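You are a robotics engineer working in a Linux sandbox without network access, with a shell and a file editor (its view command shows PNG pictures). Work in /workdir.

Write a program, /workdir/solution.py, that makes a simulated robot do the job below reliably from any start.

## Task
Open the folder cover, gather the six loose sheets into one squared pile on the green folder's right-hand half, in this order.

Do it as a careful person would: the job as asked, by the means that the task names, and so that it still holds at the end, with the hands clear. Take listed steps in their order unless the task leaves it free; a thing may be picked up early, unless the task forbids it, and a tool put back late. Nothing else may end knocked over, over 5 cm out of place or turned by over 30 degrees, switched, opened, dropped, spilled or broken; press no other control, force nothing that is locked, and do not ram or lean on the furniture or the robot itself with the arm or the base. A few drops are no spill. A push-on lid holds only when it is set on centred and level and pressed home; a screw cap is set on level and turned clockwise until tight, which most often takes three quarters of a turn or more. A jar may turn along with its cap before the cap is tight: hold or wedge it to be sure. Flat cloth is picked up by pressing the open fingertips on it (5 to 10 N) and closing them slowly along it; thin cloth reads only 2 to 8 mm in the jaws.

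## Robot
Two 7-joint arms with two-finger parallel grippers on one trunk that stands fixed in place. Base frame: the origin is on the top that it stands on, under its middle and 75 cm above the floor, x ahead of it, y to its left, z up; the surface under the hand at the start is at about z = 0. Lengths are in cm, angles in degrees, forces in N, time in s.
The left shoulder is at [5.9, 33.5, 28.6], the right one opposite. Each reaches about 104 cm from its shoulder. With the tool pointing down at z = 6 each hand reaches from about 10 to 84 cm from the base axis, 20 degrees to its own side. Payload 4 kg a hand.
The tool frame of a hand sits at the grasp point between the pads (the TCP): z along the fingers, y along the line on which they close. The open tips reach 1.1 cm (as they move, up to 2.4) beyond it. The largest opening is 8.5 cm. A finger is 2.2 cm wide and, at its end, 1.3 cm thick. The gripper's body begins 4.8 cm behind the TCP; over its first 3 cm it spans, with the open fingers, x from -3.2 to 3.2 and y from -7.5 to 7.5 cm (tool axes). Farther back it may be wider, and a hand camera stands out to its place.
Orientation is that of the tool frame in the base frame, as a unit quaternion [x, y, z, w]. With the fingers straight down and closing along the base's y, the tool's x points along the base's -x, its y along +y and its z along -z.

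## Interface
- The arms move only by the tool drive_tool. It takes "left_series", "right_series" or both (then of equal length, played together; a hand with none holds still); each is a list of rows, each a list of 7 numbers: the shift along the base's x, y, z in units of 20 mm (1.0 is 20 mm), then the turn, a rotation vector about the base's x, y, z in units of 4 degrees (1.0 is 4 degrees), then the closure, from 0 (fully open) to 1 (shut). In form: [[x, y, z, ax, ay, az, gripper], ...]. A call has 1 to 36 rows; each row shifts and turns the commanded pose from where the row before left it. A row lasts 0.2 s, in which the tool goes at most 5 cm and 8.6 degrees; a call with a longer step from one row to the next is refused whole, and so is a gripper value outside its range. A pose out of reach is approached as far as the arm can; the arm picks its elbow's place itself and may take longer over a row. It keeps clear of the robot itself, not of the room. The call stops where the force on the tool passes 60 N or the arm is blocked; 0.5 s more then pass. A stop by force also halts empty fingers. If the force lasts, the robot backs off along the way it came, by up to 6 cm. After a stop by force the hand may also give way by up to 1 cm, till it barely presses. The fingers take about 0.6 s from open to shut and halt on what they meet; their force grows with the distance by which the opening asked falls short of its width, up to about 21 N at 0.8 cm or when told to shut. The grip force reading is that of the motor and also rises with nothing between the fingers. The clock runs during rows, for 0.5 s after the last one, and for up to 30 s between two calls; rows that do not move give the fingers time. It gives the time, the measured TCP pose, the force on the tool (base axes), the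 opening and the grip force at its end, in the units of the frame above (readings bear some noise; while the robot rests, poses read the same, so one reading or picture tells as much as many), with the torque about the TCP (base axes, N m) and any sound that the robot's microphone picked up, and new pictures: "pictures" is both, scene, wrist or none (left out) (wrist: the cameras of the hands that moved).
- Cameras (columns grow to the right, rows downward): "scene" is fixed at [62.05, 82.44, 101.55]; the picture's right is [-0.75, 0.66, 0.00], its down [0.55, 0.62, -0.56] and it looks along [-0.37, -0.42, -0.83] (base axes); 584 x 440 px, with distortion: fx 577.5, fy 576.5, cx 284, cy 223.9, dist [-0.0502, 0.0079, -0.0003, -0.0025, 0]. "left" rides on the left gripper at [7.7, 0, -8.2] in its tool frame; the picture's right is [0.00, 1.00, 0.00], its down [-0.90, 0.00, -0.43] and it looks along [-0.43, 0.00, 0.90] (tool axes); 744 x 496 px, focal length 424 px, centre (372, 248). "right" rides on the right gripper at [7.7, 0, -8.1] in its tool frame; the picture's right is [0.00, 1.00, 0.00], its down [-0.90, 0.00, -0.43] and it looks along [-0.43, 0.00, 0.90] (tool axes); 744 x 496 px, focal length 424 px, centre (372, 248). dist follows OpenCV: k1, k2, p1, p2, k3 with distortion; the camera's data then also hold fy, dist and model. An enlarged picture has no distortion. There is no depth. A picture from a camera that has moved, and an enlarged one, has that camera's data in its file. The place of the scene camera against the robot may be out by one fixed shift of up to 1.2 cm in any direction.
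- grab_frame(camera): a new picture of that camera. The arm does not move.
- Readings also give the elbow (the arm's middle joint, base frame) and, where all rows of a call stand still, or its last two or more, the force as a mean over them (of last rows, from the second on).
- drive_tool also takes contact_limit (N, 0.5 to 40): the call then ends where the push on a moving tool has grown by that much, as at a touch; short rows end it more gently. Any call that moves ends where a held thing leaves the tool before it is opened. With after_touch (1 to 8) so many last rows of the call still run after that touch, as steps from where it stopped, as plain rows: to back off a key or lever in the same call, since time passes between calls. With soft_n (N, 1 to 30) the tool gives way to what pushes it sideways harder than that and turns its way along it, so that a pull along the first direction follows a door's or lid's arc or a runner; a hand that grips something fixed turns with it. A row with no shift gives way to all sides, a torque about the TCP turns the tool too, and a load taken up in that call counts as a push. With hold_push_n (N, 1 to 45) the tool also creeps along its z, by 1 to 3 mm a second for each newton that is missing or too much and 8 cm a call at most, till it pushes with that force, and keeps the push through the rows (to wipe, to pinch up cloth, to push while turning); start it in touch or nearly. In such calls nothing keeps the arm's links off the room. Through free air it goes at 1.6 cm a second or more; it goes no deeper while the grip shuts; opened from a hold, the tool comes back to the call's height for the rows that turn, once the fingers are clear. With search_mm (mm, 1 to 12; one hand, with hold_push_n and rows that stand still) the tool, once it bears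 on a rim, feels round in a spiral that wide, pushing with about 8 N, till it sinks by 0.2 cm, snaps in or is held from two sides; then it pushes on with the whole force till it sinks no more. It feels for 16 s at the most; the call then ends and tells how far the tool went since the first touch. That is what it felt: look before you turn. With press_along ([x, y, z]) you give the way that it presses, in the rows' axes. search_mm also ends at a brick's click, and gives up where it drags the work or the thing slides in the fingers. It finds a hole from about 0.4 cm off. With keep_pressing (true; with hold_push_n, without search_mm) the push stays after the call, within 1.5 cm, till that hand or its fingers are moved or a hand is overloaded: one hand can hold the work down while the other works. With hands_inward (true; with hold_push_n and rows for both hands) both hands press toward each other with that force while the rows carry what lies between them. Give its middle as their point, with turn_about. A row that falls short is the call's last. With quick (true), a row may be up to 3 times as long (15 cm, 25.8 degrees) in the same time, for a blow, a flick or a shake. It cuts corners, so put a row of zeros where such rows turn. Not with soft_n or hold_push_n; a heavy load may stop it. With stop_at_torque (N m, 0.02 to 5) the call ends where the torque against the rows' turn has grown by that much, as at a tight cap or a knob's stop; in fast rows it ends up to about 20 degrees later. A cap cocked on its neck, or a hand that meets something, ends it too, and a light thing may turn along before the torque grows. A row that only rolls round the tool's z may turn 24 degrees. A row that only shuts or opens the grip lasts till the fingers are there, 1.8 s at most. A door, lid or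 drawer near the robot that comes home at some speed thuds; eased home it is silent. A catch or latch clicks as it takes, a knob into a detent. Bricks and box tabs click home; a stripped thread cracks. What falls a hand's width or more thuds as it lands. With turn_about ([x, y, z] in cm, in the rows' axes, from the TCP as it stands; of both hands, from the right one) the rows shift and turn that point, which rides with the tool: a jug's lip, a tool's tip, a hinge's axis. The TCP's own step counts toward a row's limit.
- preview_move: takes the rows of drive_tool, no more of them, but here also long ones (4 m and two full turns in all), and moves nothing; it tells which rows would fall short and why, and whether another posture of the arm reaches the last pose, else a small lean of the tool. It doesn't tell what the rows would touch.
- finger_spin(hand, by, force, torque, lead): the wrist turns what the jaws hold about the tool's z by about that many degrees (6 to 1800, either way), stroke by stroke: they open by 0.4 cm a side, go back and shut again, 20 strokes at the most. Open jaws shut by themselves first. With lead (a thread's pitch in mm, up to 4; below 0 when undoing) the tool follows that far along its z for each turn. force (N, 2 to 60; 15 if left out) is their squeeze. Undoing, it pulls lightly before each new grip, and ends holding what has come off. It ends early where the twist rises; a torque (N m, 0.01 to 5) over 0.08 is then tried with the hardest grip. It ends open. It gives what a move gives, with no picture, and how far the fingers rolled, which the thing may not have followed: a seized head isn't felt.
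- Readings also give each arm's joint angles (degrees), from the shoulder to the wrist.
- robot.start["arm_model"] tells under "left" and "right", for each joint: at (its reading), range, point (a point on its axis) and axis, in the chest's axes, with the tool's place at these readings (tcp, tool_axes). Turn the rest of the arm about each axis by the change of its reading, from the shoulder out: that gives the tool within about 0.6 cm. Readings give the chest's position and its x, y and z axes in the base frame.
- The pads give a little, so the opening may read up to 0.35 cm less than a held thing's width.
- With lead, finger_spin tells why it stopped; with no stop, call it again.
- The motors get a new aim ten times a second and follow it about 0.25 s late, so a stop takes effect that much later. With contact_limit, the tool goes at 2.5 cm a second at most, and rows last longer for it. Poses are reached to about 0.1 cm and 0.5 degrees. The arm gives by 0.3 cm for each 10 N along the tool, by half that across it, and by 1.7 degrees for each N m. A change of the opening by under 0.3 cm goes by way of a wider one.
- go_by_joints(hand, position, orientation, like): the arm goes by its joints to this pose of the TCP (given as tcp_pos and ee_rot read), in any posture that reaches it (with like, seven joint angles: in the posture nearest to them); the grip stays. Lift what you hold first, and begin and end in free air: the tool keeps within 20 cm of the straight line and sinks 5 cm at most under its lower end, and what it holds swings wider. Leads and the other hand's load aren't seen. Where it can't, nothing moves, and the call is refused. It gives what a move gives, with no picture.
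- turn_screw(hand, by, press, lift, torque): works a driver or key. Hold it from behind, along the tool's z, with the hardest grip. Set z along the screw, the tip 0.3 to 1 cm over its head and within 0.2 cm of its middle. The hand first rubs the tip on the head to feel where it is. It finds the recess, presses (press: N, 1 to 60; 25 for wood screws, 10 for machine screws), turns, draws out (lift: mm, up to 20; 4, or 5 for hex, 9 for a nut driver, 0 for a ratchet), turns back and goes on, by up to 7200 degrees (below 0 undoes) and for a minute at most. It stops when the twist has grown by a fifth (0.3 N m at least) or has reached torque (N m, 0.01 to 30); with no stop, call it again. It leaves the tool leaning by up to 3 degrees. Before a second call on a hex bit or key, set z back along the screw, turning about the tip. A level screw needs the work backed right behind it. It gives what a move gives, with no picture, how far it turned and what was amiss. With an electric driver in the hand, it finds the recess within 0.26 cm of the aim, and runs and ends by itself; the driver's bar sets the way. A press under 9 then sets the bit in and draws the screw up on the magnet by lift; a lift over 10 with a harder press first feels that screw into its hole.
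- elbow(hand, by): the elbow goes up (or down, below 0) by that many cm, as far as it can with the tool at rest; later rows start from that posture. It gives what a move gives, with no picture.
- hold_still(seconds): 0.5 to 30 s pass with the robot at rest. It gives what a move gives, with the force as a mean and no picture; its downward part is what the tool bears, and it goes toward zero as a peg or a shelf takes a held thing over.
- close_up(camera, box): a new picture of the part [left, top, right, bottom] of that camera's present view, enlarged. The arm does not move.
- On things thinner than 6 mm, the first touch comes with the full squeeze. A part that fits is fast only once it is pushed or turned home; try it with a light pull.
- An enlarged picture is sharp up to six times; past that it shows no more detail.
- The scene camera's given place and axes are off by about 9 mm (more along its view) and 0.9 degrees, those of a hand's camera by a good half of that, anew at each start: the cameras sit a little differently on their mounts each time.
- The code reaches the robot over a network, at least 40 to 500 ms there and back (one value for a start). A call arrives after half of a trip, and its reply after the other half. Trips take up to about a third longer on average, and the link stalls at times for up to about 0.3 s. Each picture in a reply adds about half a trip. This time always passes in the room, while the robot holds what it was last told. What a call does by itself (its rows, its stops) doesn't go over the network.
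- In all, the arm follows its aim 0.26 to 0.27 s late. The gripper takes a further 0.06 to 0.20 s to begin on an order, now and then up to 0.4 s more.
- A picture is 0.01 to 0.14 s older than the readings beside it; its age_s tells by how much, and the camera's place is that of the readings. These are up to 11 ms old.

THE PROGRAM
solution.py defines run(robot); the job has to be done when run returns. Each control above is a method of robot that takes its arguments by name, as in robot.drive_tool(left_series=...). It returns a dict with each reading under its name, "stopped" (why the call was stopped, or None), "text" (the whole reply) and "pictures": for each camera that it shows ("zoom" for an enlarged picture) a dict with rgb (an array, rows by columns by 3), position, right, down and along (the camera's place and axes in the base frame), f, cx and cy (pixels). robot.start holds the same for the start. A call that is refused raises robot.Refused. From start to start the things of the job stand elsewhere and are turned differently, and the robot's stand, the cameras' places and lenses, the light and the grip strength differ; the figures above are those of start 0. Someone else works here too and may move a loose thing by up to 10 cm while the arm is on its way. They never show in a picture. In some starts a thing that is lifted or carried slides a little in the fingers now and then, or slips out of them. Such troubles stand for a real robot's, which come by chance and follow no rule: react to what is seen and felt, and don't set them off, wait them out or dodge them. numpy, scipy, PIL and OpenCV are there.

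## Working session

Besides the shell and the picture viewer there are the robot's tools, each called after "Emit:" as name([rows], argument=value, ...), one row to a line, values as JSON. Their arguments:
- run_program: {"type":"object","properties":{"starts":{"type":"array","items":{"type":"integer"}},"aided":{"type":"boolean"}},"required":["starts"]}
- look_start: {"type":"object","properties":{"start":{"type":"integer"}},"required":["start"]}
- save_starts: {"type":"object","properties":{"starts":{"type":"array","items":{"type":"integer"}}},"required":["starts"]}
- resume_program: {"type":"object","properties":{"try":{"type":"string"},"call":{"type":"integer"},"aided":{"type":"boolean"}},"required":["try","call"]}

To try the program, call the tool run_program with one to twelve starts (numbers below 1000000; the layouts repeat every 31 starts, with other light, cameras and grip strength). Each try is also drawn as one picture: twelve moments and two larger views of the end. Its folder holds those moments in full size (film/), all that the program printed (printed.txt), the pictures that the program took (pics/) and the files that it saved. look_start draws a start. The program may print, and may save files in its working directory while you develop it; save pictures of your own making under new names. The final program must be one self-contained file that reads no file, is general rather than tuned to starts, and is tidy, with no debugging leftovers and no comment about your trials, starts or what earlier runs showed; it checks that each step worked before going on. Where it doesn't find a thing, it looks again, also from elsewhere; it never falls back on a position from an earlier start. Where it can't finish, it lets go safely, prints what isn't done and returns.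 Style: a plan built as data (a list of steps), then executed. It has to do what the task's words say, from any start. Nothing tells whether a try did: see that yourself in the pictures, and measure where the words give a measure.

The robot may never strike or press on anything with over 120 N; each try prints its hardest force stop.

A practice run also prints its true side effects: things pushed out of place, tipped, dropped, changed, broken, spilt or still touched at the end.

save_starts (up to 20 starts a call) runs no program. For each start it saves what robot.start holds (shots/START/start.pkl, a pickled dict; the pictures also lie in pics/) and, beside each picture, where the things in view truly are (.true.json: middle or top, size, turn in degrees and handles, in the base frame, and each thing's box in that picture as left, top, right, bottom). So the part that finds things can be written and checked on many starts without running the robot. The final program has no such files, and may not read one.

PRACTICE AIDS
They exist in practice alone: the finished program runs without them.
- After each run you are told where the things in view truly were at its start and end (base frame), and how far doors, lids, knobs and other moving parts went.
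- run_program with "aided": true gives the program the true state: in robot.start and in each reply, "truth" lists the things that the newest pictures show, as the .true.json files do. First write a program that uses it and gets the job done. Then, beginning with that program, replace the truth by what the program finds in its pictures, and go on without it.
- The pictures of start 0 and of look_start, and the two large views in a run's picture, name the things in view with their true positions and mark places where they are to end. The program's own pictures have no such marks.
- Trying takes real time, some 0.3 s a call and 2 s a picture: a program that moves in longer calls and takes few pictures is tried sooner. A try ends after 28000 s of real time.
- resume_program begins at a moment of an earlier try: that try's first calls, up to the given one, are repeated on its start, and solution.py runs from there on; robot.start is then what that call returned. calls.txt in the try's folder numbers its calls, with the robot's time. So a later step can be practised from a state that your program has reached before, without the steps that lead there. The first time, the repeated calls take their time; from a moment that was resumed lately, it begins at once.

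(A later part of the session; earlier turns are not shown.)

View /workdir/runs/002_start1/pics/000_scene.png

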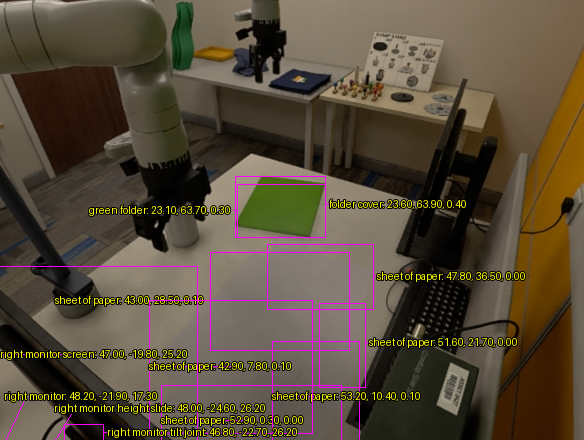

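```bash
cd /workdir && mkdir -p dev && cat > dev/tab.py <<'E'
import json,pickle,numpy as np
def truth(s):
    out={}
    for c in ('scene','left','right'):
        d=json.load(open(f'shots/{s}/pics/000_{c}.true.json'))
        for t in d['things']:
            out[(t['name'],tuple(t['centre']))]=t
    return list(out.values())
if __name__=='__main__':
  for s in range(31):
    d=pickle.load(open(f'shots/{s}/start.pkl','rb'))
    print('==',s,'L',d['left_tcp_pos'],'R',d['right_tcp_pos'],'scene',d['pictures']['scene']['position'],d['pictures']['scene']['f'],d['pictures']['left']['f'],d['pictures']['left']['rgb'].shape)
    for t in truth(s):
        if t['name']=='sheet of paper':
            c=np.array(t['corners']); e=[c[1]-c[0],c[2]-c[1]]; e=max(e,key=np.linalg.norm)
            print('   sheet',t['centre'],round((np.degrees(np.arctan2(e[1],e[0]))+90)%180-90,1),t['top_z'])
        elif 'folder' in t['name']: print('  ',{k:v for k,v in t.items() if k not in('box','moves','shut_open')})
        elif 'key' not in t['name'] and 'joint' not in t['name'] and 'slide' not in t['name']: print('  ',t['name'],t['centre'])
E
python3 dev/tab.py | head -330
```

```text
== 0 L [32.9, 43.24, 47.2] R [37.33, 4.67, 38.55] scene [ 62.05  82.44 101.55] 577.5 424.1 (496, 744, 3)
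   {'name': 'folder cover', 'centre': [22.9, 60.3, 0.4], 'handles': [[11.7, 65.8, 0.4]], 'axis': [0.44, 0.9, 0.0], 'pivot': [33.3, 55.2, 0.3], 'now': -0.3}
   sheet [42.8, 31.5, 0.0] 9.5 0.1
   sheet [46.6, 16.7, 0.0] 11.9 0.1
   sheet [47.9, -4.7, 0.0] -7.0 0.1
   sheet [48.2, 5.4, 0.1] 2.5 0.1
   sheet [38.0, 23.5, 0.1] 1.9 0.2
   sheet [37.9, 2.8, 0.1] 2.5 0.2
   {'name': 'green folder', 'centre': [22.3, 60.6, 0.3], 'size': [24.5, 30.8, 0.5], 'yaw': 154.0, 'tilt': 0, 'foot_top_z': [0.0, 0.5]}
   right monitor screen [42.0, -24.8, 25.2]
   left monitor screen [63.6, 65.4, 25.3]
== 1 L [16.97, 66.22, 41.97] R [36.88, 7.32, 35.27] scene [ 76.67 -24.46  75.71] 368.3 424.1 (496, 744, 3)
   {'name': 'folder cover', 'centre': [23.6, 63.9, 0.4], 'handles': [[11.7, 60.3, 0.4]], 'axis': [-0.29, 0.96, 0.0], 'pivot': [34.8, 67.2, 0.3], 'now': -0.3}
   sheet [47.8, 36.5, 0.0] 9.5 0.1
   sheet [51.6, 21.7, 0.0] 11.9 0.1
   sheet [52.9, 0.3, 0.0] -7.0 0.1
   sheet [53.2, 10.4, 0.1] 2.5 0.1
   sheet [43.0, 28.5, 0.1] 1.9 0.2
   sheet [42.9, 7.8, 0.1] 2.5 0.2
   {'name': 'green folder', 'centre': [23.1, 63.7, 0.3], 'size': [24.5, 30.8, 0.5], 'yaw': -163.0, 'tilt': 0, 'foot_top_z': [0.0, 0.5]}
   right monitor screen [47.0, -19.8, 25.2]
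   right monitor [48.2, -21.9, 17.3]
   paper clip [50.3, -16.2, 1.2]
   right mouse cord [42.0, -21.4, 1.3]
== 2 L [33.01, 49.79, 38.79] R [37.49, 3.11, 40.22] scene [ 67.63 112.75  78.9 ] 534.6 424.1 (496, 744, 3)
   {'name': 'folder cover', 'centre': [28.9, 64.9, 0.4], 'handles': [[18.5, 71.7, 0.4]], 'axis': [0.55, 0.84, 0.0], 'pivot': [38.7, 58.5, 0.3], 'now': -0.3}
   sheet [47.8, 36.5, 0.0] 9.5 0.1
   sheet [51.6, 21.7, 0.0] 12.1 0.1
   sheet [52.9, 0.3, 0.0] -7.0 0.1
   sheet [53.2, 10.4, 0.1] 2.5 0.1
   sheet [43.0, 28.5, 0.1] 1.9 0.2
   sheet [42.9, 7.8, 0.1] 2.5 0.2
   {'name': 'green folder', 'centre': [28.4, 65.2, 0.3], 'size': [24.5, 30.8, 0.5], 'yaw': 147.0, 'tilt': 0, 'foot_top_z': [0.0, 0.5]}
   right monitor screen [47.0, -19.8, 25.2]
   right monitor [48.2, -21.9, 17.3]
   left monitor screen [68.5, 70.4, 25.3]
== 3 L [31.79, 33.2, 42.04] R [37.64, 0.73, 35.1] scene [64.55 97.33 93.71] 577.5 424.1 (496, 744, 3)
   {'name': 'folder cover', 'centre': [29.8, 63.0, 0.4], 'handles': [[18.5, 68.2, 0.4]], 'axis': [0.42, 0.91, 0.0], 'pivot': [40.5, 58.2, 0.3], 'now': -0.3}
   sheet [47.8, 36.5, 0.0] 9.5 0.1
   sheet [51.6, 21.7, 0.0] 11.9 0.1
   sheet [52.9, 0.3, 0.0] -7.0 0.1
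   sheet [53.2, 10.4, 0.1] 2.5 0.1
   sheet [43.0, 28.5, 0.1] 1.9 0.2
   sheet [42.9, 7.8, 0.1] 2.5 0.2
   {'name': 'green folder', 'centre': [29.3, 63.3, 0.3], 'size': [24.5, 30.8, 0.5], 'yaw': 155.0, 'tilt': 0, 'foot_top_z': [0.0, 0.5]}
   right monitor screen [47.0, -19.8, 25.2]
   right monitor [48.2, -21.9, 17.3]
   paper clip [50.3, -16.2, 1.2]
   right mouse cord [42.0, -21.4, 1.3]
   right mouse right button [54.4, -21.3, 3.3]
== 4 L [36.13, 45.81, 44.27] R [37.24, 4.43, 40.38] scene [-27.13  82.1   94.84] 503.0 424.1 (496, 744, 3)
   {'name': 'folder cover', 'centre': [34.2, 66.5, 0.4], 'handles': [[45.5, 61.2, 0.4]], 'axis': [-0.43, -0.9, 0.0], 'pivot': [23.7, 71.5, 0.3], 'now': -0.3}
   sheet [47.8, 36.5, 0.0] 9.5 0.1
   sheet [51.6, 21.7, 0.0] 11.9 0.1
   sheet [52.9, 0.3, 0.0] -7.0 0.1
   sheet [53.2, 10.4, 0.1] 2.5 0.1
   sheet [43.0, 28.5, 0.1] 1.9 0.2
   sheet [42.9, 7.8, 0.1] 2.5 0.2
   {'name': 'green folder', 'centre': [34.8, 66.3, 0.3], 'size': [24.5, 30.8, 0.5], 'yaw': -25.0, 'tilt': 0, 'foot_top_z': [0.0, 0.5]}
   right monitor screen [47.0, -19.8, 25.2]
   right monitor [48.2, -21.9, 17.3]
   left monitor screen [68.6, 70.4, 25.3]
== 5 L [16.77, 66.22, 37.5] R [37.36, 4.65, 44.85] scene [ 90.01  68.77 103.98] 489.9 424.1 (496, 744, 3)
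   {'name': 'folder cover', 'centre': [27.4, 68.0, 0.4], 'handles': [[34.0, 57.4, 0.4]], 'axis': [-0.85, -0.53, 0.0], 'pivot': [21.2, 77.8, 0.3], 'now': -0.3}
   sheet [47.8, 36.5, 0.0] 9.5 0.1
   sheet [51.6, 21.7, 0.0] 11.9 0.1
   sheet [52.9, 0.3, 0.0] -7.0 0.1
   sheet [53.2, 10.4, 0.1] 2.5 0.1
   sheet [43.0, 28.5, 0.1] 1.9 0.2
   sheet [42.9, 7.8, 0.1] 2.5 0.2
   {'name': 'green folder', 'centre': [27.7, 67.4, 0.3], 'size': [24.5, 30.8, 0.5], 'yaw': -58.0, 'tilt': 0, 'foot_top_z': [0.0, 0.5]}
   right monitor screen [47.0, -19.8, 25.2]
== 6 L [30.99, 33.98, 42.95] R [37.56, 0.2, 35.2] scene [ 78.43 -27.34  91.77] 426.0 424.1 (496, 744, 3)
   {'name': 'folder cover', 'centre': [32.6, 37.4, 0.4], 'handles': [[22.0, 43.9, 0.4]], 'axis': [0.52, 0.86, 0.0], 'pivot': [42.6, 31.4, 0.3], 'now': -0.3}
   sheet [42.8, 11.5, 0.0] 9.5 0.1
   sheet [46.6, -3.3, 0.0] 11.9 0.1
   sheet [47.9, -24.7, 0.0] -7.0 0.1
   sheet [48.2, -14.6, 0.1] 2.5 0.1
   sheet [38.0, 3.5, 0.1] 1.9 0.2
   sheet [37.9, -17.2, 0.1] 2.5 0.2
   {'name': 'green folder', 'centre': [32.1, 37.8, 0.3], 'size': [24.5, 30.8, 0.5], 'yaw': 149.0, 'tilt': 0, 'foot_top_z': [0.0, 0.5]}
   left monitor screen [63.5, 45.4, 25.3]
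== 7 L [33.07, 42.98, 46.57] R [45.19, 8.46, 35.11] scene [ 84.52 103.97  97.69] 538.2 424.1 (496, 744, 3)
   {'name': 'folder cover', 'centre': [32.5, 70.2, 0.4], 'handles': [[35.1, 58.1, 0.4]], 'axis': [-0.98, -0.21, 0.0], 'pivot': [30.0, 81.6, 0.3], 'now': -0.3}
   sheet [47.8, 36.5, 0.0] 9.5 0.1
   sheet [51.6, 21.7, 0.0] 11.9 0.1
   sheet [52.9, 0.3, 0.0] -7.0 0.1
   sheet [53.2, 10.4, 0.1] 2.5 0.1
   sheet [43.0, 28.5, 0.1] 1.9 0.2
   sheet [42.9, 7.8, 0.1] 2.5 0.2
   {'name': 'green folder', 'centre': [32.6, 69.6, 0.3], 'size': [24.5, 30.8, 0.5], 'yaw': -78.0, 'tilt': 0, 'foot_top_z': [0.0, 0.5]}
   right monitor screen [47.0, -19.8, 25.2]
   computer tower [79.6, -5.0, 17.0]
   right monitor [48.2, -21.9, 17.3]
   paper clip [50.3, -16.2, 1.2]
   right mouse right button [54.4, -21.3, 3.3]
== 8 L [24.71, 28.36, 47.29] R [37.51, 3.18, 41.3] scene [ 71.55 104.79  83.2 ] 492.6 424.1 (496, 744, 3)
   {'name': 'folder cover', 'centre': [31.6, 65.9, 0.4], 'handles': [[35.5, 77.7, 0.4]], 'axis': [0.95, -0.31, 0.0], 'pivot': [28.0, 54.8, 0.3], 'now': -0.3}
   sheet [47.8, 36.5, 0.0] 9.5 0.1
   sheet [51.6, 21.7, 0.0] 12.1 0.1
   sheet [52.9, 0.3, 0.0] -7.0 0.1
   sheet [53.2, 10.4, 0.1] 2.5 0.1
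   sheet [43.0, 28.5, 0.1] 1.9 0.2
   sheet [42.9, 7.8, 0.1] 2.5 0.2
   {'name': 'green folder', 'centre': [31.8, 66.5, 0.3], 'size': [24.5, 30.8, 0.5], 'yaw': 72.0, 'tilt': 0, 'foot_top_z': [0.0, 0.5]}
   right monitor screen [47.0, -19.8, 25.2]
   right monitor [48.2, -21.9, 17.3]
== 9 L [30.33, 45.1, 46.91] R [37.18, 5.9, 35.3] scene [-7.59 70.04 89.39] 514.6 424.1 (496, 744, 3)
   {'name': 'folder cover', 'centre': [31.5, 40.2, 0.4], 'handles': [[31.5, 52.7, 0.4]], 'axis': [1.0, 0.0, 0.0], 'pivot': [31.6, 28.6, 0.3], 'now': -0.3}
   sheet [42.8, 11.5, 0.0] 9.5 0.1
   sheet [46.6, -3.3, 0.0] 11.9 0.1
   sheet [47.9, -24.7, 0.0] -7.0 0.1
   sheet [48.2, -14.6, 0.1] 2.5 0.1
   sheet [38.0, 3.5, 0.1] 1.9 0.2
   sheet [37.9, -17.2, 0.1] 2.5 0.2
   {'name': 'green folder', 'centre': [31.5, 40.8, 0.3], 'size': [24.5, 30.8, 0.5], 'yaw': 90.0, 'tilt': 0, 'foot_top_z': [0.0, 0.5]}
   left monitor screen [63.5, 45.4, 25.3]
== 10 L [30.81, 44.75, 41.1] R [37.28, 5.44, 35.24] scene [-2.1  86.69 78.06] 474.0 424.1 (496, 744, 3)
   {'name': 'folder cover', 'centre': [29.1, 40.8, 0.4], 'handles': [[16.6, 41.2, 0.4]], 'axis': [0.03, 1.0, 0.0], 'pivot': [40.7, 40.4, 0.3], 'now': -0.3}
   sheet [42.8, 11.5, 0.0] 9.5 0.1
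   sheet [46.6, -3.3, 0.0] 11.9 0.1
   sheet [47.9, -24.7, 0.0] -7.0 0.1
   sheet [48.2, -14.6, 0.1] 2.5 0.1
   sheet [38.0, 3.5, 0.1] 1.9 0.2
   sheet [37.9, -17.2, 0.1] 2.5 0.2
   {'name': 'green folder', 'centre': [28.5, 40.8, 0.3], 'size': [24.5, 30.8, 0.5], 'yaw': 178.0, 'tilt': 0, 'foot_top_z': [0.0, 0.5]}
   left monitor screen [63.5, 45.4, 25.3]
== 11 L [16.87, 66.27, 41.91] R [37.39, 5.3, 48.18] scene [ 83.71 -11.44  83.85] 404.8 424.1 (496, 744, 3)
   {'name': 'folder cover', 'centre': [28.9, 66.1, 0.4], 'handles': [[21.5, 76.1, 0.4]], 'axis': [0.8, 0.6, 0.0], 'pivot': [35.9, 56.8, 0.3], 'now': -0.3}
   sheet [47.8, 36.5, 0.0] 9.5 0.1
   sheet [51.6, 21.7, 0.0] 11.9 0.1
   sheet [52.9, 0.3, 0.0] -7.0 0.1
   sheet [53.2, 10.4, 0.1] 2.5 0.1
   sheet [43.0, 28.5, 0.1] 1.9 0.2
   sheet [42.9, 7.8, 0.1] 2.5 0.2
   {'name': 'green folder', 'centre': [28.6, 66.6, 0.3], 'size': [24.5, 30.8, 0.5], 'yaw': 127.0, 'tilt': 0, 'foot_top_z': [0.0, 0.5]}
   right monitor screen [47.0, -19.8, 25.2]
== 12 L [29.7, 45.64, 43.15] R [37.56, 1.22, 45.16] scene [ 29.22 158.85  94.27] 577.5 424.1 (496, 744, 3)
   {'name': 'folder cover', 'centre': [25.8, 63.7, 0.4], 'handles': [[34.5, 54.8, 0.4]], 'axis': [-0.72, -0.7, 0.0], 'pivot': [17.7, 72.1, 0.3], 'now': -0.3}
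   sheet [47.8, 36.5, 0.0] 9.5 0.1
   sheet [51.6, 21.7, 0.0] 11.9 0.1
   sheet [52.9, 0.3, 0.0] -7.0 0.1
   sheet [53.2, 10.4, 0.1] 2.5 0.1
   sheet [43.0, 28.5, 0.1] 1.9 0.2
   sheet [42.9, 7.8, 0.1] 2.5 0.2
   {'name': 'green folder', 'centre': [26.2, 63.3, 0.3], 'size': [24.5, 30.8, 0.5], 'yaw': -46.0, 'tilt': 0, 'foot_top_z': [0.0, 0.5]}
   right monitor screen [47.0, -19.8, 25.2]
   right monitor [48.2, -21.9, 17.3]
== 13 L [38.65, 49.35, 38.17] R [37.54, 2.21, 35.21] scene [ 61.68 -36.38  95.61] 384.6 424.1 (496, 744, 3)
   {'name': 'folder cover', 'centre': [31.8, 39.6, 0.4], 'handles': [[40.5, 48.5, 0.4]], 'axis': [0.71, -0.7, 0.0], 'pivot': [23.6, 31.3, 0.3], 'now': -0.3}
   sheet [42.8, 11.5, 0.0] 9.5 0.1
   sheet [46.6, -3.3, 0.0] 11.9 0.1
   sheet [47.9, -24.7, 0.0] -7.0 0.1
   sheet [48.2, -14.6, 0.1] 2.5 0.1
   sheet [38.0, 3.5, 0.1] 1.9 0.2
   sheet [37.9, -17.2, 0.1] 2.5 0.2
   {'name': 'green folder', 'centre': [32.2, 40.1, 0.3], 'size': [24.5, 30.8, 0.5], 'yaw': 45.0, 'tilt': 0, 'foot_top_z': [0.0, 0.5]}
   left monitor screen [63.5, 45.4, 25.3]
   left monitor [67.3, 46.0, 17.3]
== 14 L [16.79, 66.29, 38.1] R [37.6, 0.48, 46.55] scene [88.77 12.17 95.95] 443.0 424.1 (496, 744, 3)
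   {'name': 'folder cover', 'centre': [24.8, 63.4, 0.4], 'handles': [[17.1, 53.6, 0.4]], 'axis': [-0.79, 0.62, 0.0], 'pivot': [32.0, 72.6, 0.3], 'now': -0.3}
   sheet [47.8, 36.5, 0.0] 9.5 0.1
   sheet [51.6, 21.7, 0.0] 11.9 0.1
   sheet [52.9, 0.3, 0.0] -7.0 0.1
   sheet [53.2, 10.4, 0.1] 2.5 0.1
   sheet [43.0, 28.5, 0.1] 1.9 0.2
   sheet [42.9, 7.8, 0.1] 2.5 0.2
   {'name': 'green folder', 'centre': [24.4, 62.9, 0.3], 'size': [24.5, 30.8, 0.5], 'yaw': -128.0, 'tilt': 0, 'foot_top_z': [0.0, 0.5]}
   right monitor screen [47.0, -19.8, 25.2]
== 15 L [40.22, 48.09, 40.03] R [37.24, 5.04, 35.13] scene [85.44 63.68 89.45] 555.7 424.1 (496, 744, 3)
   {'name': 'folder cover', 'centre': [35.3, 42.9, 0.4], 'handles': [[30.6, 54.4, 0.4]], 'axis': [0.93, 0.38, 0.0], 'pivot': [39.7, 32.1, 0.3], 'now': -0.3}
   sheet [47.8, 11.5, 0.0] 9.5 0.1
   sheet [51.6, -3.3, 0.0] 11.9 0.1
   sheet [52.9, -24.7, 0.0] -7.0 0.1
   sheet [53.2, -14.6, 0.1] 2.5 0.1
   sheet [43.0, 3.5, 0.1] 1.9 0.2
   sheet [42.9, -17.2, 0.1] 2.5 0.2
   {'name': 'green folder', 'centre': [35.0, 43.5, 0.3], 'size': [24.5, 30.8, 0.5], 'yaw': 112.0, 'tilt': 0, 'foot_top_z': [0.0, 0.5]}
   left monitor screen [68.5, 45.4, 25.3]
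== 16 L [34.59, 52.29, 37.88] R [37.01, 7.26, 35.22] scene [86.28 -6.37 96.3 ] 450.6 424.1 (496, 744, 3)
   {'name': 'folder cover', 'centre': [31.7, 40.7, 0.4], 'handles': [[19.4, 38.7, 0.4]], 'axis': [-0.16, 0.99, 0.0], 'pivot': [43.2, 42.6, 0.3], 'now': -0.3}
   sheet [42.8, 11.5, 0.0] 9.5 0.1
   sheet [46.6, -3.3, 0.0] 11.9 0.1
   sheet [47.9, -24.7, 0.0] -7.0 0.1
   sheet [48.2, -14.6, 0.1] 2.5 0.1
   sheet [38.0, 3.5, 0.1] 1.9 0.2
   sheet [37.9, -17.2, 0.1] 2.5 0.2
   {'name': 'green folder', 'centre': [31.1, 40.6, 0.3], 'size': [24.5, 30.8, 0.5], 'yaw': -171.0, 'tilt': 0, 'foot_top_z': [0.0, 0.5]}
   left monitor screen [63.5, 45.4, 25.3]
== 17 L [35.34, 52.15, 39.24] R [37.33, 4.59, 44.38] scene [-23.2   99.33  74.7 ] 412.9 424.1 (496, 744, 3)
   {'name': 'folder cover', 'centre': [33.2, 66.7, 0.4], 'handles': [[21.6, 62.2, 0.4]], 'axis': [-0.37, 0.93, 0.0], 'pivot': [44.0, 71.0, 0.3], 'now': -0.3}
   sheet [47.8, 36.5, 0.0] 9.5 0.1
   sheet [51.6, 21.7, 0.0] 11.9 0.1
   sheet [52.9, 0.3, 0.0] -7.0 0.1
   sheet [53.2, 10.4, 0.1] 2.5 0.1
   sheet [43.0, 28.5, 0.1] 1.9 0.2
   sheet [42.9, 7.8, 0.1] 2.5 0.2
   {'name': 'green folder', 'centre': [32.6, 66.5, 0.3], 'size': [24.5, 30.8, 0.5], 'yaw': -159.0, 'tilt': 0, 'foot_top_z': [0.0, 0.5]}
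   right monitor screen [47.0, -19.8, 25.2]
   left monitor screen [68.6, 70.4, 25.3]
== 18 L [39.75, 48.48, 40.59] R [36.87, 7.46, 35.15] scene [-3.92 98.26 93.42] 415.3 424.1 (496, 744, 3)
   {'name': 'folder cover', 'centre': [28.2, 61.8, 0.4], 'handles': [[17.4, 55.5, 0.4]], 'axis': [-0.5, 0.87, 0.0], 'pivot': [38.3, 67.6, 0.3], 'now': -0.3}
   sheet [47.8, 36.5, 0.0] 9.5 0.1
   sheet [51.6, 21.7, 0.0] 11.9 0.1
   sheet [52.9, 0.3, 0.0] -7.0 0.1
   sheet [53.2, 10.4, 0.1] 2.5 0.1
   sheet [43.0, 28.5, 0.1] 1.9 0.2
   sheet [42.9, 7.8, 0.1] 2.5 0.2
   {'name': 'green folder', 'centre': [27.7, 61.5, 0.3], 'size': [24.5, 30.8, 0.5], 'yaw': -150.0, 'tilt': 0, 'foot_top_z': [0.0, 0.5]}
   right monitor screen [47.0, -19.8, 25.2]
   left monitor screen [68.6, 70.4, 25.3]
   right monitor [48.2, -21.9, 17.3]
== 19 L [30.49, 34.47, 43.03] R [37.15, 5.87, 35.3] scene [ -2.13  65.03 101.13] 525.0 424.1 (496, 744, 3)
   {'name': 'folder cover', 'centre': [33.6, 35.8, 0.4], 'handles': [[24.1, 27.8, 0.4]], 'axis': [-0.64, 0.76, 0.0], 'pivot': [42.5, 43.3, 0.3], 'now': -0.3}
   sheet [42.8, 11.5, 0.0] 9.5 0.1
   sheet [46.6, -3.3, 0.0] 11.9 0.1
   sheet [47.9, -24.7, 0.0] -7.0 0.1
   sheet [48.2, -14.6, 0.1] 2.5 0.1
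   sheet [38.0, 3.5, 0.1] 1.9 0.2
   sheet [37.9, -17.2, 0.1] 2.5 0.2
   {'name': 'green folder', 'centre': [33.2, 35.4, 0.3], 'size': [24.5, 30.8, 0.5], 'yaw': -140.0, 'tilt': 0, 'foot_top_z': [0.0, 0.6]}
   left monitor screen [63.5, 45.4, 25.3]
== 20 L [6.2, 67.7, 39.27] R [36.93, 7.13, 35.14] scene [ 81.23 106.41  98.52] 538.3 424.1 (496, 744, 3)
   {'name': 'folder cover', 'centre': [21.3, 71.5, 0.4], 'handles': [[18.9, 59.3, 0.4]], 'axis': [-0.98, 0.19, 0.0], 'pivot': [23.5, 82.9, 0.3], 'now': -0.3}
   sheet [47.8, 36.5, 0.0] 9.5 0.1
   sheet [51.6, 21.7, 0.0] 11.9 0.1
   sheet [52.9, 0.3, 0.0] -7.0 0.1
   sheet [53.2, 10.4, 0.1] 2.5 0.1
   sheet [43.0, 28.5, 0.1] 1.9 0.2
   sheet [42.9, 7.8, 0.1] 2.5 0.2
   {'name': 'green folder', 'centre': [21.2, 70.9, 0.3], 'size': [24.5, 30.8, 0.5], 'yaw': -101.0, 'tilt': 0, 'foot_top_z': [0.0, 0.5]}
   right monitor screen [47.0, -19.8, 25.2]
   right monitor [48.2, -21.9, 17.3]
   paper clip [50.3, -16.2, 1.2]
   right mouse cord [42.0, -21.4, 1.3]
== 21 L [25.12, 27.89, 46.86] R [45.81, 3.41, 37.97] scene [ 18.72 103.21  98.28] 493.1 424.1 (496, 744, 3)
   {'name': 'folder cover', 'centre': [36.7, 66.6, 0.4], 'handles': [[49.1, 67.1, 0.4]], 'axis': [0.04, -1.0, 0.0], 'pivot': [25.0, 66.0, 0.3], 'now': -0.3}
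   sheet [47.8, 36.5, 0.0] 9.5 0.1
   sheet [51.6, 21.7, 0.0] 11.9 0.1
   sheet [52.9, 0.3, 0.0] -7.0 0.1
   sheet [53.2, 10.4, 0.1] 2.5 0.1
   sheet [43.0, 28.5, 0.1] 1.9 0.2
   sheet [42.9, 7.8, 0.1] 2.5 0.2
   {'name': 'green folder', 'centre': [37.3, 66.6, 0.3], 'size': [24.5, 30.8, 0.5], 'yaw': 3.0, 'tilt': 0, 'foot_top_z': [0.0, 0.5]}
   right monitor screen [47.0, -19.8, 25.2]
   right monitor [48.2, -21.9, 17.3]
   computer tower [79.6, -5.0, 17.0]
   paper clip [50.3, -16.2, 1.2]
   right mouse right button [54.4, -21.3, 3.3]
   right mouse wheel [53.8, -22.9, 3.0]
   right mouse cord [42.0, -21.4, 1.3]
== 22 L [37.87, 49.64, 42.56] R [45.92, 1.36, 39.54] scene [-32.8  111.35  73.03] 482.8 424.1 (496, 744, 3)
   {'name': 'folder cover', 'centre': [26.6, 63.5, 0.4], 'handles': [[29.8, 51.5, 0.4]], 'axis': [-0.97, -0.25, 0.0], 'pivot': [23.7, 74.8, 0.3], 'now': -0.3}
   sheet [47.8, 36.5, 0.0] 9.5 0.1
   sheet [51.6, 21.7, 0.0] 12.1 0.1
   sheet [52.9, 0.3, 0.0] -7.0 0.1
   sheet [53.2, 10.4, 0.1] 2.5 0.1
   sheet [43.0, 28.5, 0.1] 1.9 0.2
   sheet [42.9, 7.8, 0.1] 2.5 0.2
   {'name': 'green folder', 'centre': [26.8, 63.0, 0.3], 'size': [24.5, 30.8, 0.5], 'yaw': -76.0, 'tilt': 0, 'foot_top_z': [0.0, 0.5]}
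   right monitor screen [47.0, -19.8, 25.2]
   right monitor [48.2, -21.9, 17.3]
   left monitor screen [68.5, 70.4, 25.3]
   computer tower [79.6, -5.0, 17.0]
   paper clip [50.3, -16.2, 1.2]
== 23 L [17.15, 66.22, 43.27] R [37.43, 3.2, 40.52] scene [ 68.65 128.7   72.13] 510.6 424.1 (496, 744, 3)
   {'name': 'folder cover', 'centre': [32.4, 61.8, 0.4], 'handles': [[33.3, 49.4, 0.4]], 'axis': [-1.0, -0.07, 0.0], 'pivot': [31.5, 73.4, 0.3], 'now': -0.3}
   sheet [47.8, 36.5, 0.0] 9.5 0.1
   sheet [51.6, 21.7, 0.0] 12.1 0.1
   sheet [52.9, 0.3, 0.0] -7.0 0.1
   sheet [53.2, 10.4, 0.1] 2.5 0.1
   sheet [43.0, 28.5, 0.1] 1.9 0.2
   sheet [42.9, 7.8, 0.1] 2.5 0.2
   {'name': 'green folder', 'centre': [32.4, 61.2, 0.3], 'size': [24.5, 30.8, 0.5], 'yaw': -86.0, 'tilt': 0, 'foot_top_z': [0.0, 0.5]}
   right monitor screen [47.0, -19.8, 25.2]
   right monitor [48.2, -21.9, 17.3]
== 24 L [30.01, 45.24, 46.04] R [37.43, 3.0, 41.23] scene [ 93.29  63.53 105.45] 471.8 424.1 (496, 744, 3)
   {'name': 'folder cover', 'centre': [28.9, 68.8, 0.4], 'handles': [[24.9, 57.0, 0.4]], 'axis': [-0.95, 0.32, 0.0], 'pivot': [32.7, 79.8, 0.3], 'now': -0.3}
   sheet [47.8, 36.5, 0.0] 9.5 0.1
   sheet [51.6, 21.7, 0.0] 12.1 0.1
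   sheet [52.9, 0.3, 0.0] -7.0 0.1
   sheet [53.2, 10.4, 0.1] 2.5 0.1
   sheet [43.0, 28.5, 0.1] 1.9 0.2
   sheet [42.9, 7.8, 0.1] 2.5 0.2
   {'name': 'green folder', 'centre': [28.7, 68.2, 0.3], 'size': [24.5, 30.8, 0.5], 'yaw': -109.0, 'tilt': 0, 'foot_top_z': [0.0, 0.5]}
   right monitor screen [47.0, -19.8, 25.2]
   right monitor [48.2, -21.9, 17.3]
== 25 L [17.02, 66.22, 42.04] R [37.59, 0.23, 44.75] scene [ 88.22 -38.81 113.88] 499.9 424.1 (496, 744, 3)
   {'name': 'folder cover', 'centre': [22.5, 59.9, 0.4], 'handles': [[22.4, 47.5, 0.4]], 'axis': [-1.0, 0.01, 0.0], 'pivot': [22.6, 71.6, 0.3], 'now': -0.3}
   sheet [42.8, 31.5, 0.0] 9.5 0.1
   sheet [46.6, 16.7, 0.0] 11.9 0.1
   sheet [47.9, -4.7, 0.0] -7.0 0.1
   sheet [48.2, 5.4, 0.1] 2.5 0.1
   sheet [38.0, 23.5, 0.1] 1.9 0.2
   sheet [37.9, 2.8, 0.1] 2.5 0.2
   {'name': 'green folder', 'centre': [22.5, 59.3, 0.3], 'size': [24.5, 30.8, 0.5], 'yaw': -91.0, 'tilt': 0, 'foot_top_z': [0.0, 0.5]}
   right monitor screen [42.0, -24.8, 25.2]
== 26 L [32.21, 43.71, 47.53] R [37.39, 4.53, 35.19] scene [83.09 74.16 92.82] 548.4 424.1 (496, 744, 3)
   {'name': 'folder cover', 'centre': [31.7, 37.0, 0.4], 'handles': [[35.1, 25.0, 0.4]], 'axis': [-0.96, -0.28, 0.0], 'pivot': [28.5, 48.2, 0.3], 'now': -0.3}
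   sheet [47.8, 11.5, 0.0] 9.5 0.1
   sheet [51.6, -3.3, 0.0] 11.9 0.1
   sheet [52.9, -24.7, 0.0] -7.0 0.1
   sheet [53.2, -14.6, 0.1] 2.5 0.1
   sheet [43.0, 3.5, 0.1] 1.9 0.2
   sheet [42.9, -17.2, 0.1] 2.5 0.2
   {'name': 'green folder', 'centre': [31.8, 36.4, 0.3], 'size': [24.5, 30.8, 0.5], 'yaw': -74.0, 'tilt': 0, 'foot_top_z': [0.0, 0.5]}
   left monitor screen [68.5, 45.4, 25.3]
== 27 L [32.61, 43.52, 43.1] R [37.61, 1.49, 44.36] scene [ 89.52   9.86 105.06] 513.5 424.1 (496, 744, 3)
   {'name': 'folder cover', 'centre': [32.6, 42.4, 0.4], 'handles': [[34.2, 30.0, 0.4]], 'axis': [-0.99, -0.13, 0.0], 'pivot': [31.0, 53.9, 0.3], 'now': -0.3}
   sheet [42.8, 11.5, 0.0] 9.5 0.1
   sheet [46.6, -3.3, 0.0] 11.9 0.1
   sheet [47.9, -24.7, 0.0] -7.0 0.1
   sheet [48.2, -14.6, 0.1] 2.5 0.1
   sheet [38.0, 3.5, 0.1] 1.9 0.2
   sheet [37.9, -17.2, 0.1] 2.5 0.2
   {'name': 'green folder', 'centre': [32.6, 41.8, 0.3], 'size': [24.5, 30.8, 0.5], 'yaw': -82.0, 'tilt': 0, 'foot_top_z': [0.0, 0.5]}
   left monitor screen [63.5, 45.4, 25.3]
== 28 L [42.35, 46.38, 40.16] R [37.14, 5.77, 35.37] scene [83.88  7.89 94.95] 524.7 424.1 (496, 744, 3)
   {'name': 'folder cover', 'centre': [31.1, 37.6, 0.4], 'handles': [[29.9, 50.0, 0.4]], 'axis': [1.0, 0.1, 0.0], 'pivot': [32.2, 26.0, 0.3], 'now': -0.3}
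   sheet [37.8, 11.5, 0.0] 9.5 0.1
   sheet [41.6, -3.3, 0.0] 11.9 0.1
   sheet [42.9, -24.7, 0.0] -7.0 0.1
   sheet [43.2, -14.6, 0.1] 2.5 0.1
   sheet [33.0, 3.5, 0.1] 1.9 0.2
   sheet [32.9, -17.2, 0.1] 2.5 0.2
   {'name': 'green folder', 'centre': [31.1, 38.2, 0.3], 'size': [24.5, 30.8, 0.5], 'yaw': 96.0, 'tilt': 0, 'foot_top_z': [0.0, 0.5]}
   left monitor screen [58.5, 45.4, 25.3]
   left monitor [62.3, 46.0, 17.3]
== 29 L [37.28, 50.35, 39.68] R [37.56, 1.01, 44.74] scene [-29.7  118.67 108.95] 517.9 424.1 (496, 744, 3)
   {'name': 'folder cover', 'centre': [33.6, 67.2, 0.4], 'handles': [[22.1, 62.3, 0.4]], 'axis': [-0.39, 0.92, 0.0], 'pivot': [44.3, 71.8, 0.3], 'now': -0.3}
```

```bash
cd /workdir && python3 -c "
from PIL import Image
import numpy as np
for k,rng in enumerate([range(0,12),range(12,24)]):
    M=Image.new('RGB',(584*4,440*3))
    for i,s in enumerate(rng):
        im=Image.open(f'shots/{s}/pics/000_scene.png').resize((584,440))
        M.paste(im,((i%4)*584,(i//4)*440))
    M.save(f'dev/m{k}.png')
import pickle
d=pickle.load(open('shots/0/start.pkl','rb'));print(d.keys())
"
```

```text
dict_keys(['stopped', 'text', 'time_s', 'left_tcp_pos', 'left_ee_rot', 'left_contact_force', 'left_ft_torque', 'left_opening', 'left_grasp_force', 'left_joint angles', 'left_elbow', 'right_tcp_pos', 'right_ee_rot', 'right_contact_force', 'right_ft_torque', 'right_opening', 'right_grasp_force', 'right_joint angles', 'right_elbow', 'chest position', 'chest axes', 'pictures'])
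```

View /workdir/dev/m0.png

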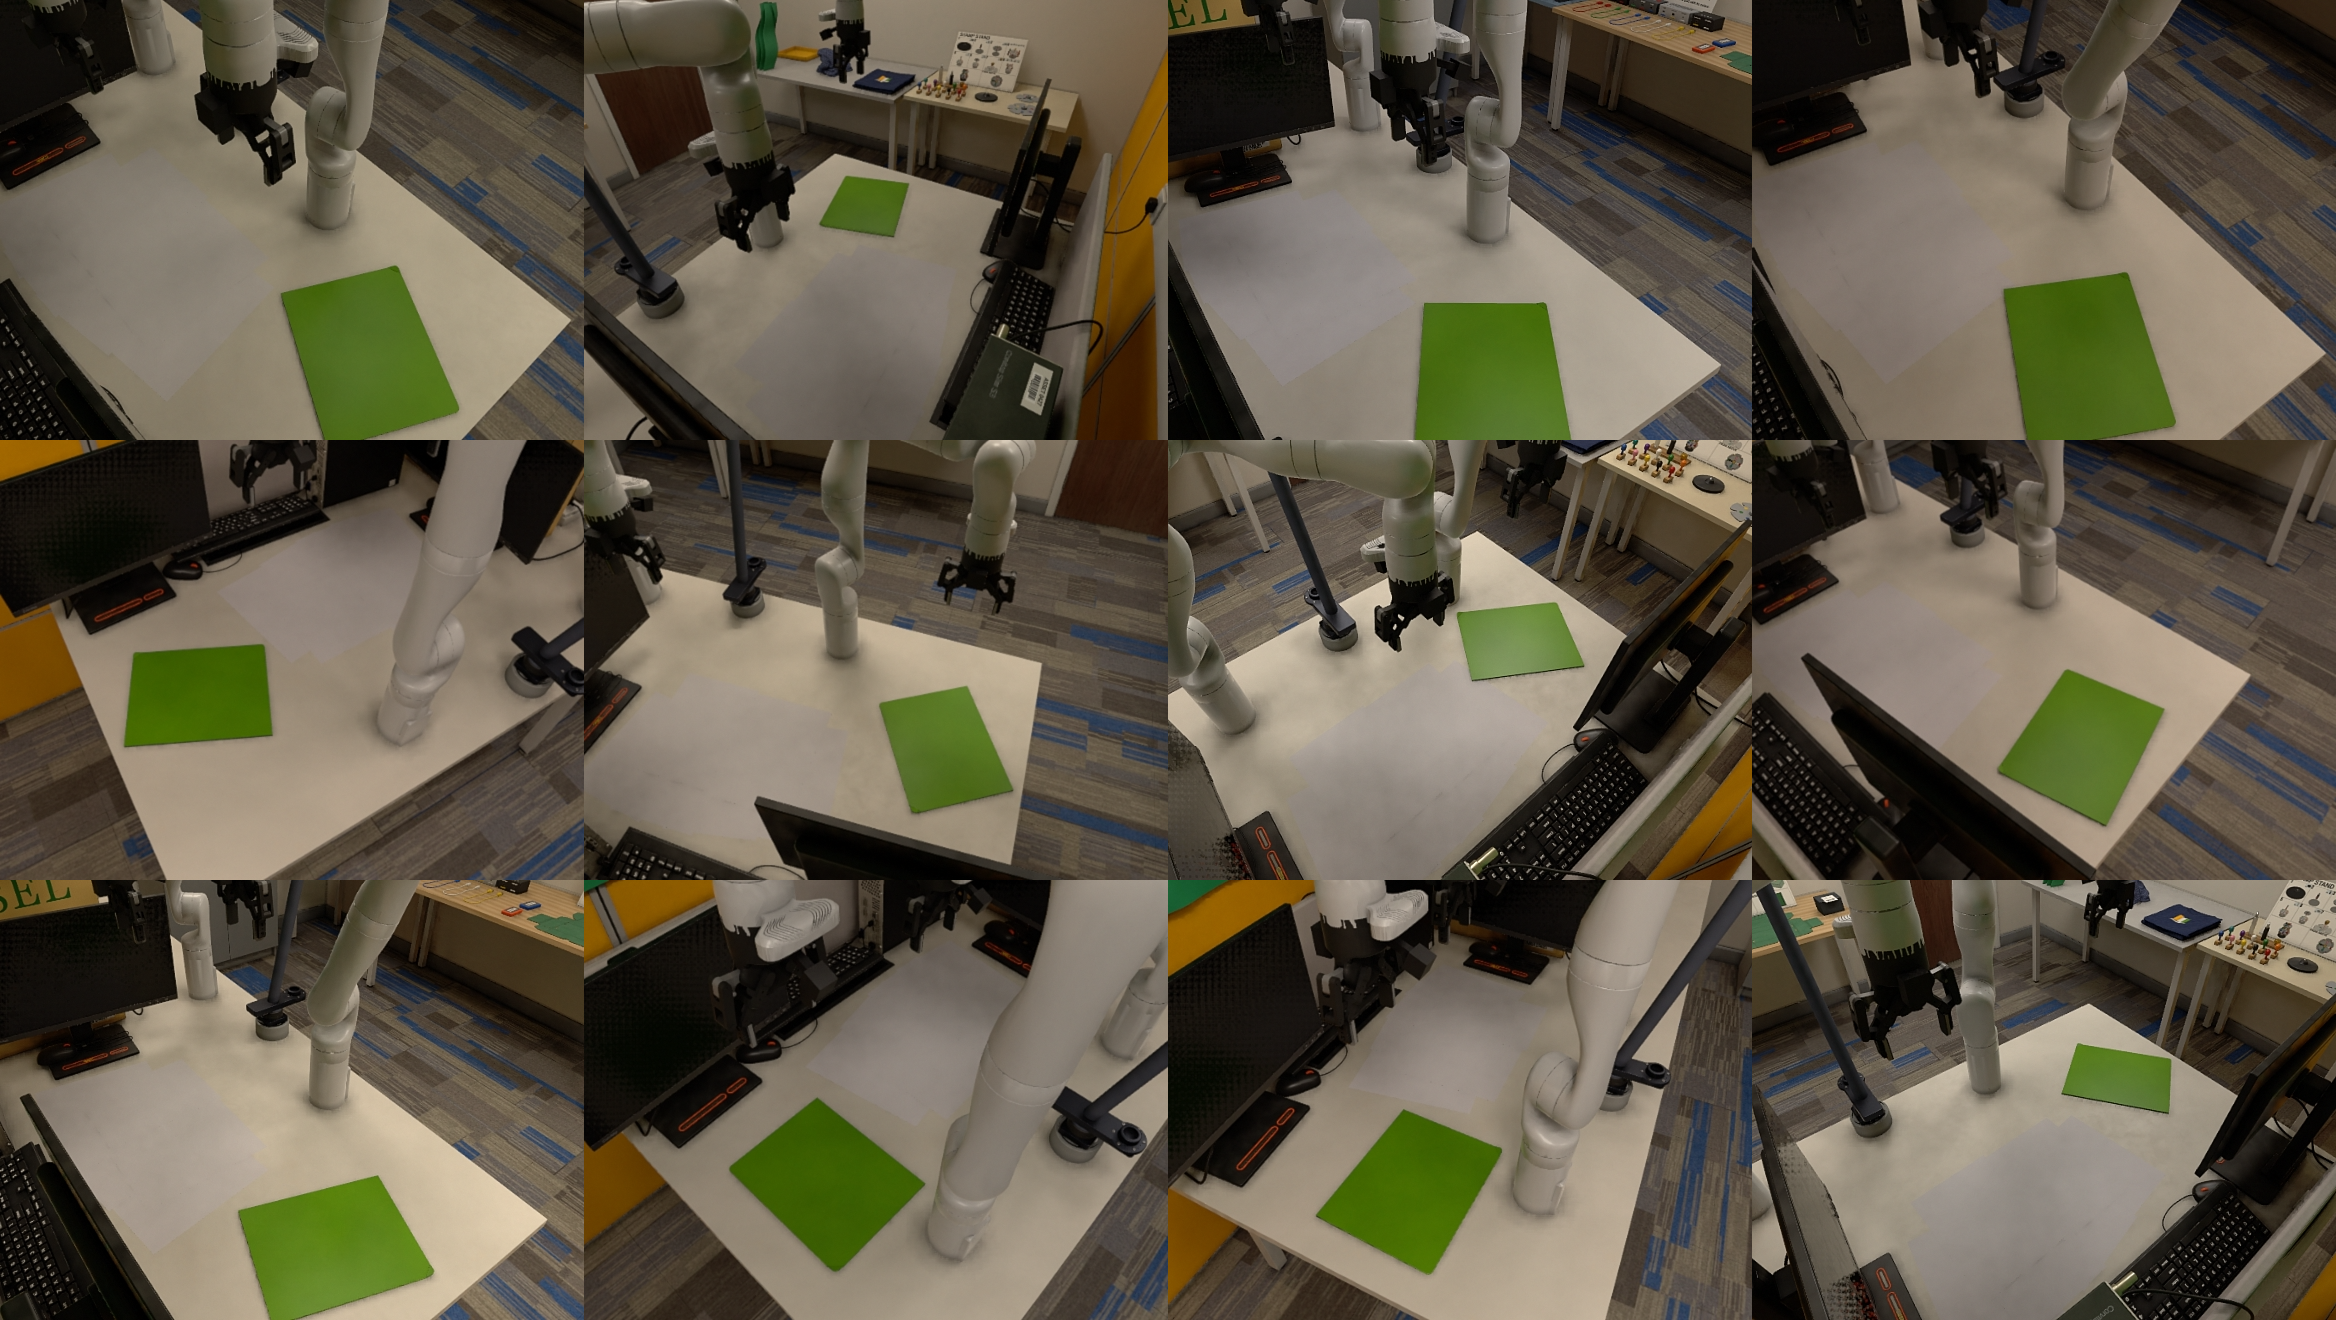

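```bash
cd /workdir && python3 dev/tab.py | tail -24; python3 -c "
import pickle
d=pickle.load(open('shots/0/start.pkl','rb'));print(d.get('arm_model'))
import scipy,cv2,numpy;print(scipy.__version__,cv2.__version__,numpy.__version__)
"; python3 -c "import matplotlib" ; python3 -c "import mujoco"; which gcc g++ cc
```

```text
   left monitor screen [58.5, 45.4, 25.3]
   left monitor [62.3, 46.0, 17.3]
== 29 L [37.28, 50.35, 39.68] R [37.56, 1.01, 44.74] scene [-29.7  118.67 108.95] 517.9 424.1 (496, 744, 3)
   {'name': 'folder cover', 'centre': [33.6, 67.2, 0.4], 'handles': [[22.1, 62.3, 0.4]], 'axis': [-0.39, 0.92, 0.0], 'pivot': [44.3, 71.8, 0.3], 'now': -0.3}
   sheet [47.8, 36.5, 0.0] 9.5 0.1
   sheet [51.6, 21.7, 0.0] 12.1 0.1
   sheet [52.9, 0.3, 0.0] -7.0 0.1
   sheet [53.2, 10.4, 0.1] 2.5 0.1
   sheet [43.0, 28.5, 0.1] 1.9 0.2
   sheet [42.9, 7.8, 0.1] 2.5 0.2
   {'name': 'green folder', 'centre': [33.0, 67.0, 0.3], 'size': [24.5, 30.8, 0.5], 'yaw': -157.0, 'tilt': 0, 'foot_top_z': [0.0, 0.5]}
   right monitor screen [47.0, -19.8, 25.2]
   left monitor screen [68.5, 70.4, 25.3]
   right monitor [48.2, -21.9, 17.3]
== 30 L [30.17, 45.23, 46.4] R [37.36, 4.75, 47.14] scene [ 76.47 102.99  94.38] 391.7 424.1 (496, 744, 3)
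   {'name': 'folder cover', 'centre': [28.1, 65.5, 0.4], 'handles': [[21.6, 54.9, 0.4]], 'axis': [-0.85, 0.52, 0.0], 'pivot': [34.2, 75.4, 0.3], 'now': -0.3}
   sheet [47.8, 36.5, 0.0] 9.5 0.1
   sheet [51.6, 21.7, 0.0] 11.9 0.1
   sheet [52.9, 0.3, 0.0] -7.0 0.1
   sheet [53.2, 10.4, 0.1] 2.5 0.1
   sheet [43.0, 28.5, 0.1] 1.9 0.2
   sheet [42.9, 7.8, 0.1] 2.5 0.2
   {'name': 'green folder', 'centre': [27.8, 65.0, 0.3], 'size': [24.5, 30.8, 0.5], 'yaw': -121.0, 'tilt': 0, 'foot_top_z': [0.0, 0.5]}
   right monitor screen [47.0, -19.8, 25.2]
None
1.16.1 4.12.0 2.3.5Traceback (most recent call last):
  File "<string>", line 1, in <module>
    import matplotlib
ModuleNotFoundError: No module named 'matplotlib'
which: no gcc in (/usr/local/sbin:/usr/local/bin:/usr/sbin:/usr/bin:/sbin:/bin)
which: no g++ in (/usr/local/sbin:/usr/local/bin:/usr/sbin:/usr/bin:/sbin:/bin)
which: no cc in (/usr/local/sbin:/usr/local/bin:/usr/sbin:/usr/bin:/sbin:/bin)
```

```bash
cd /workdir && cat > dev/lib0.py <<'E'
import numpy as np, cv2, time, pickle
from scipy.spatial.transform import Rotation as Rot
def down(yaw=0.0, lean=0.0, roll=0.0):
    """yaw about base z; lean about tool y; roll about tool x"""
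    return Rot.from_euler('z',yaw,degrees=True)*Rot.from_quat([0,1,0,0])*Rot.from_euler('y',lean,degrees=True)*Rot.from_euler('x',roll,degrees=True)
class Bot:
    def __init__(s,robot):
        s.r=robot; s.last=robot.start; s.grip={'left':0.0,'right':0.0}
    def pos(s,h): return np.array(s.last[h+'_tcp_pos'],float)
    def rot(s,h): return Rot.from_quat(s.last[h+'_ee_rot'])
    def force(s,h): return np.array(s.last[h+'_contact_force'],float)
    def show(s,h,tag=''):
        l=s.last
        print(tag,h,'t',l['time_s'],'p',l[h+'_tcp_pos'],'q',l[h+'_ee_rot'],'F',l[h+'_contact_force'],'T',l[h+'_ft_torque'],'open',l[h+'_opening'],'gf',l[h+'_grasp_force'],'stop',l['stopped'])
    def rows(s,h,way,step=4.0,turn=8.0,p=None,r=None):
        p=s.pos(h) if p is None else p; r=s.rot(h) if r is None else r; g=s.grip[h]; out=[]
        for w in way:
            p2=p if w[0] is None else np.array(w[0],float); r2=r if len(w)<2 or w[1] is None else w[1]; g2=g if len(w)<3 or w[2] is None else w[2]
            rv=(r2*r.inv()).as_rotvec(degrees=True)
            n=max(1,int(np.ceil(max(np.linalg.norm(p2-p)/step,np.linalg.norm(rv)/turn))))
            if len(w)>3: n=max(n,w[3])
            for i in range(n): out.append([*((p2-p)/n/2),*(rv/n/4),g+(g2-g)*(i+1)/n])
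            p,r,g=p2,r2,g2
        s.grip[h]=g
        return [[float(x) for x in o] for o in out]
    def play(s,h,rows,**kw):
        for i in range(0,len(rows),36):
            k=dict(kw)
            if i+36<len(rows): k.pop('pictures',None)
            s.last=s.r.drive_tool(**{h+'_series':rows[i:i+36]},**k)
            if s.last['stopped']: break
        return s.last
    def go(s,h,p=None,r=None,g=None,n=1,step=4.0,turn=8.0,**kw):
        return s.play(h,s.rows(h,[(p,r,g,n)],step,turn),**kw)
    def path(s,h,way,step=4.0,turn=8.0,**kw):
        return s.play(h,s.rows(h,way,step,turn),**kw)
    def pic(s,cam):
        o=s.r.grab_frame(camera=cam); s.truth=o.get('truth'); return o['pictures'][cam]
E
cat > solution.py <<'E'
exec(open('/workdir/dev/lib0.py').read())
def run(robot):
    b=Bot(robot)
    print(robot.start.keys()); print(robot.start.get('arm_model')); print(type(robot.start['truth']), str(robot.start['truth'])[:600])
    b.go('left',[18,60,30],down(0)); b.show('left'); print(b.last['text'])
    o=robot.grab_frame(camera='left'); print(o.keys(), o['text'])
    b.go('left',[18,66,12],down(-26)); b.show('left'); b.pic('left')
    b.go('left',[10,68,6],down(-26)); b.show('left'); b.pic('left')
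    b.go('left',[30,55,8],down(-26)); b.show('left'); b.pic('left')
    b.go('left',[30,55,15],down(64)); b.show('left'); b.pic('left')
    b.go('left',[30,55,15],down(154)); b.show('left'); b.pic('left')
    b.go('right',[35,8,20],down(0)); b.show('right'); b.pic('right')
    o=robot.close_up(camera='right',box=[250,100,490,260]); print({k:v for k,v in o['pictures']['zoom'].items() if k!='rgb'}, o['pictures']['zoom']['rgb'].shape)
    b.go('right',[45,8,8],down(0)); b.show('right'); b.pic('right')
    o=robot.close_up(camera='scene',box=[270,250,470,400])
E
```

```text
(no output)
```

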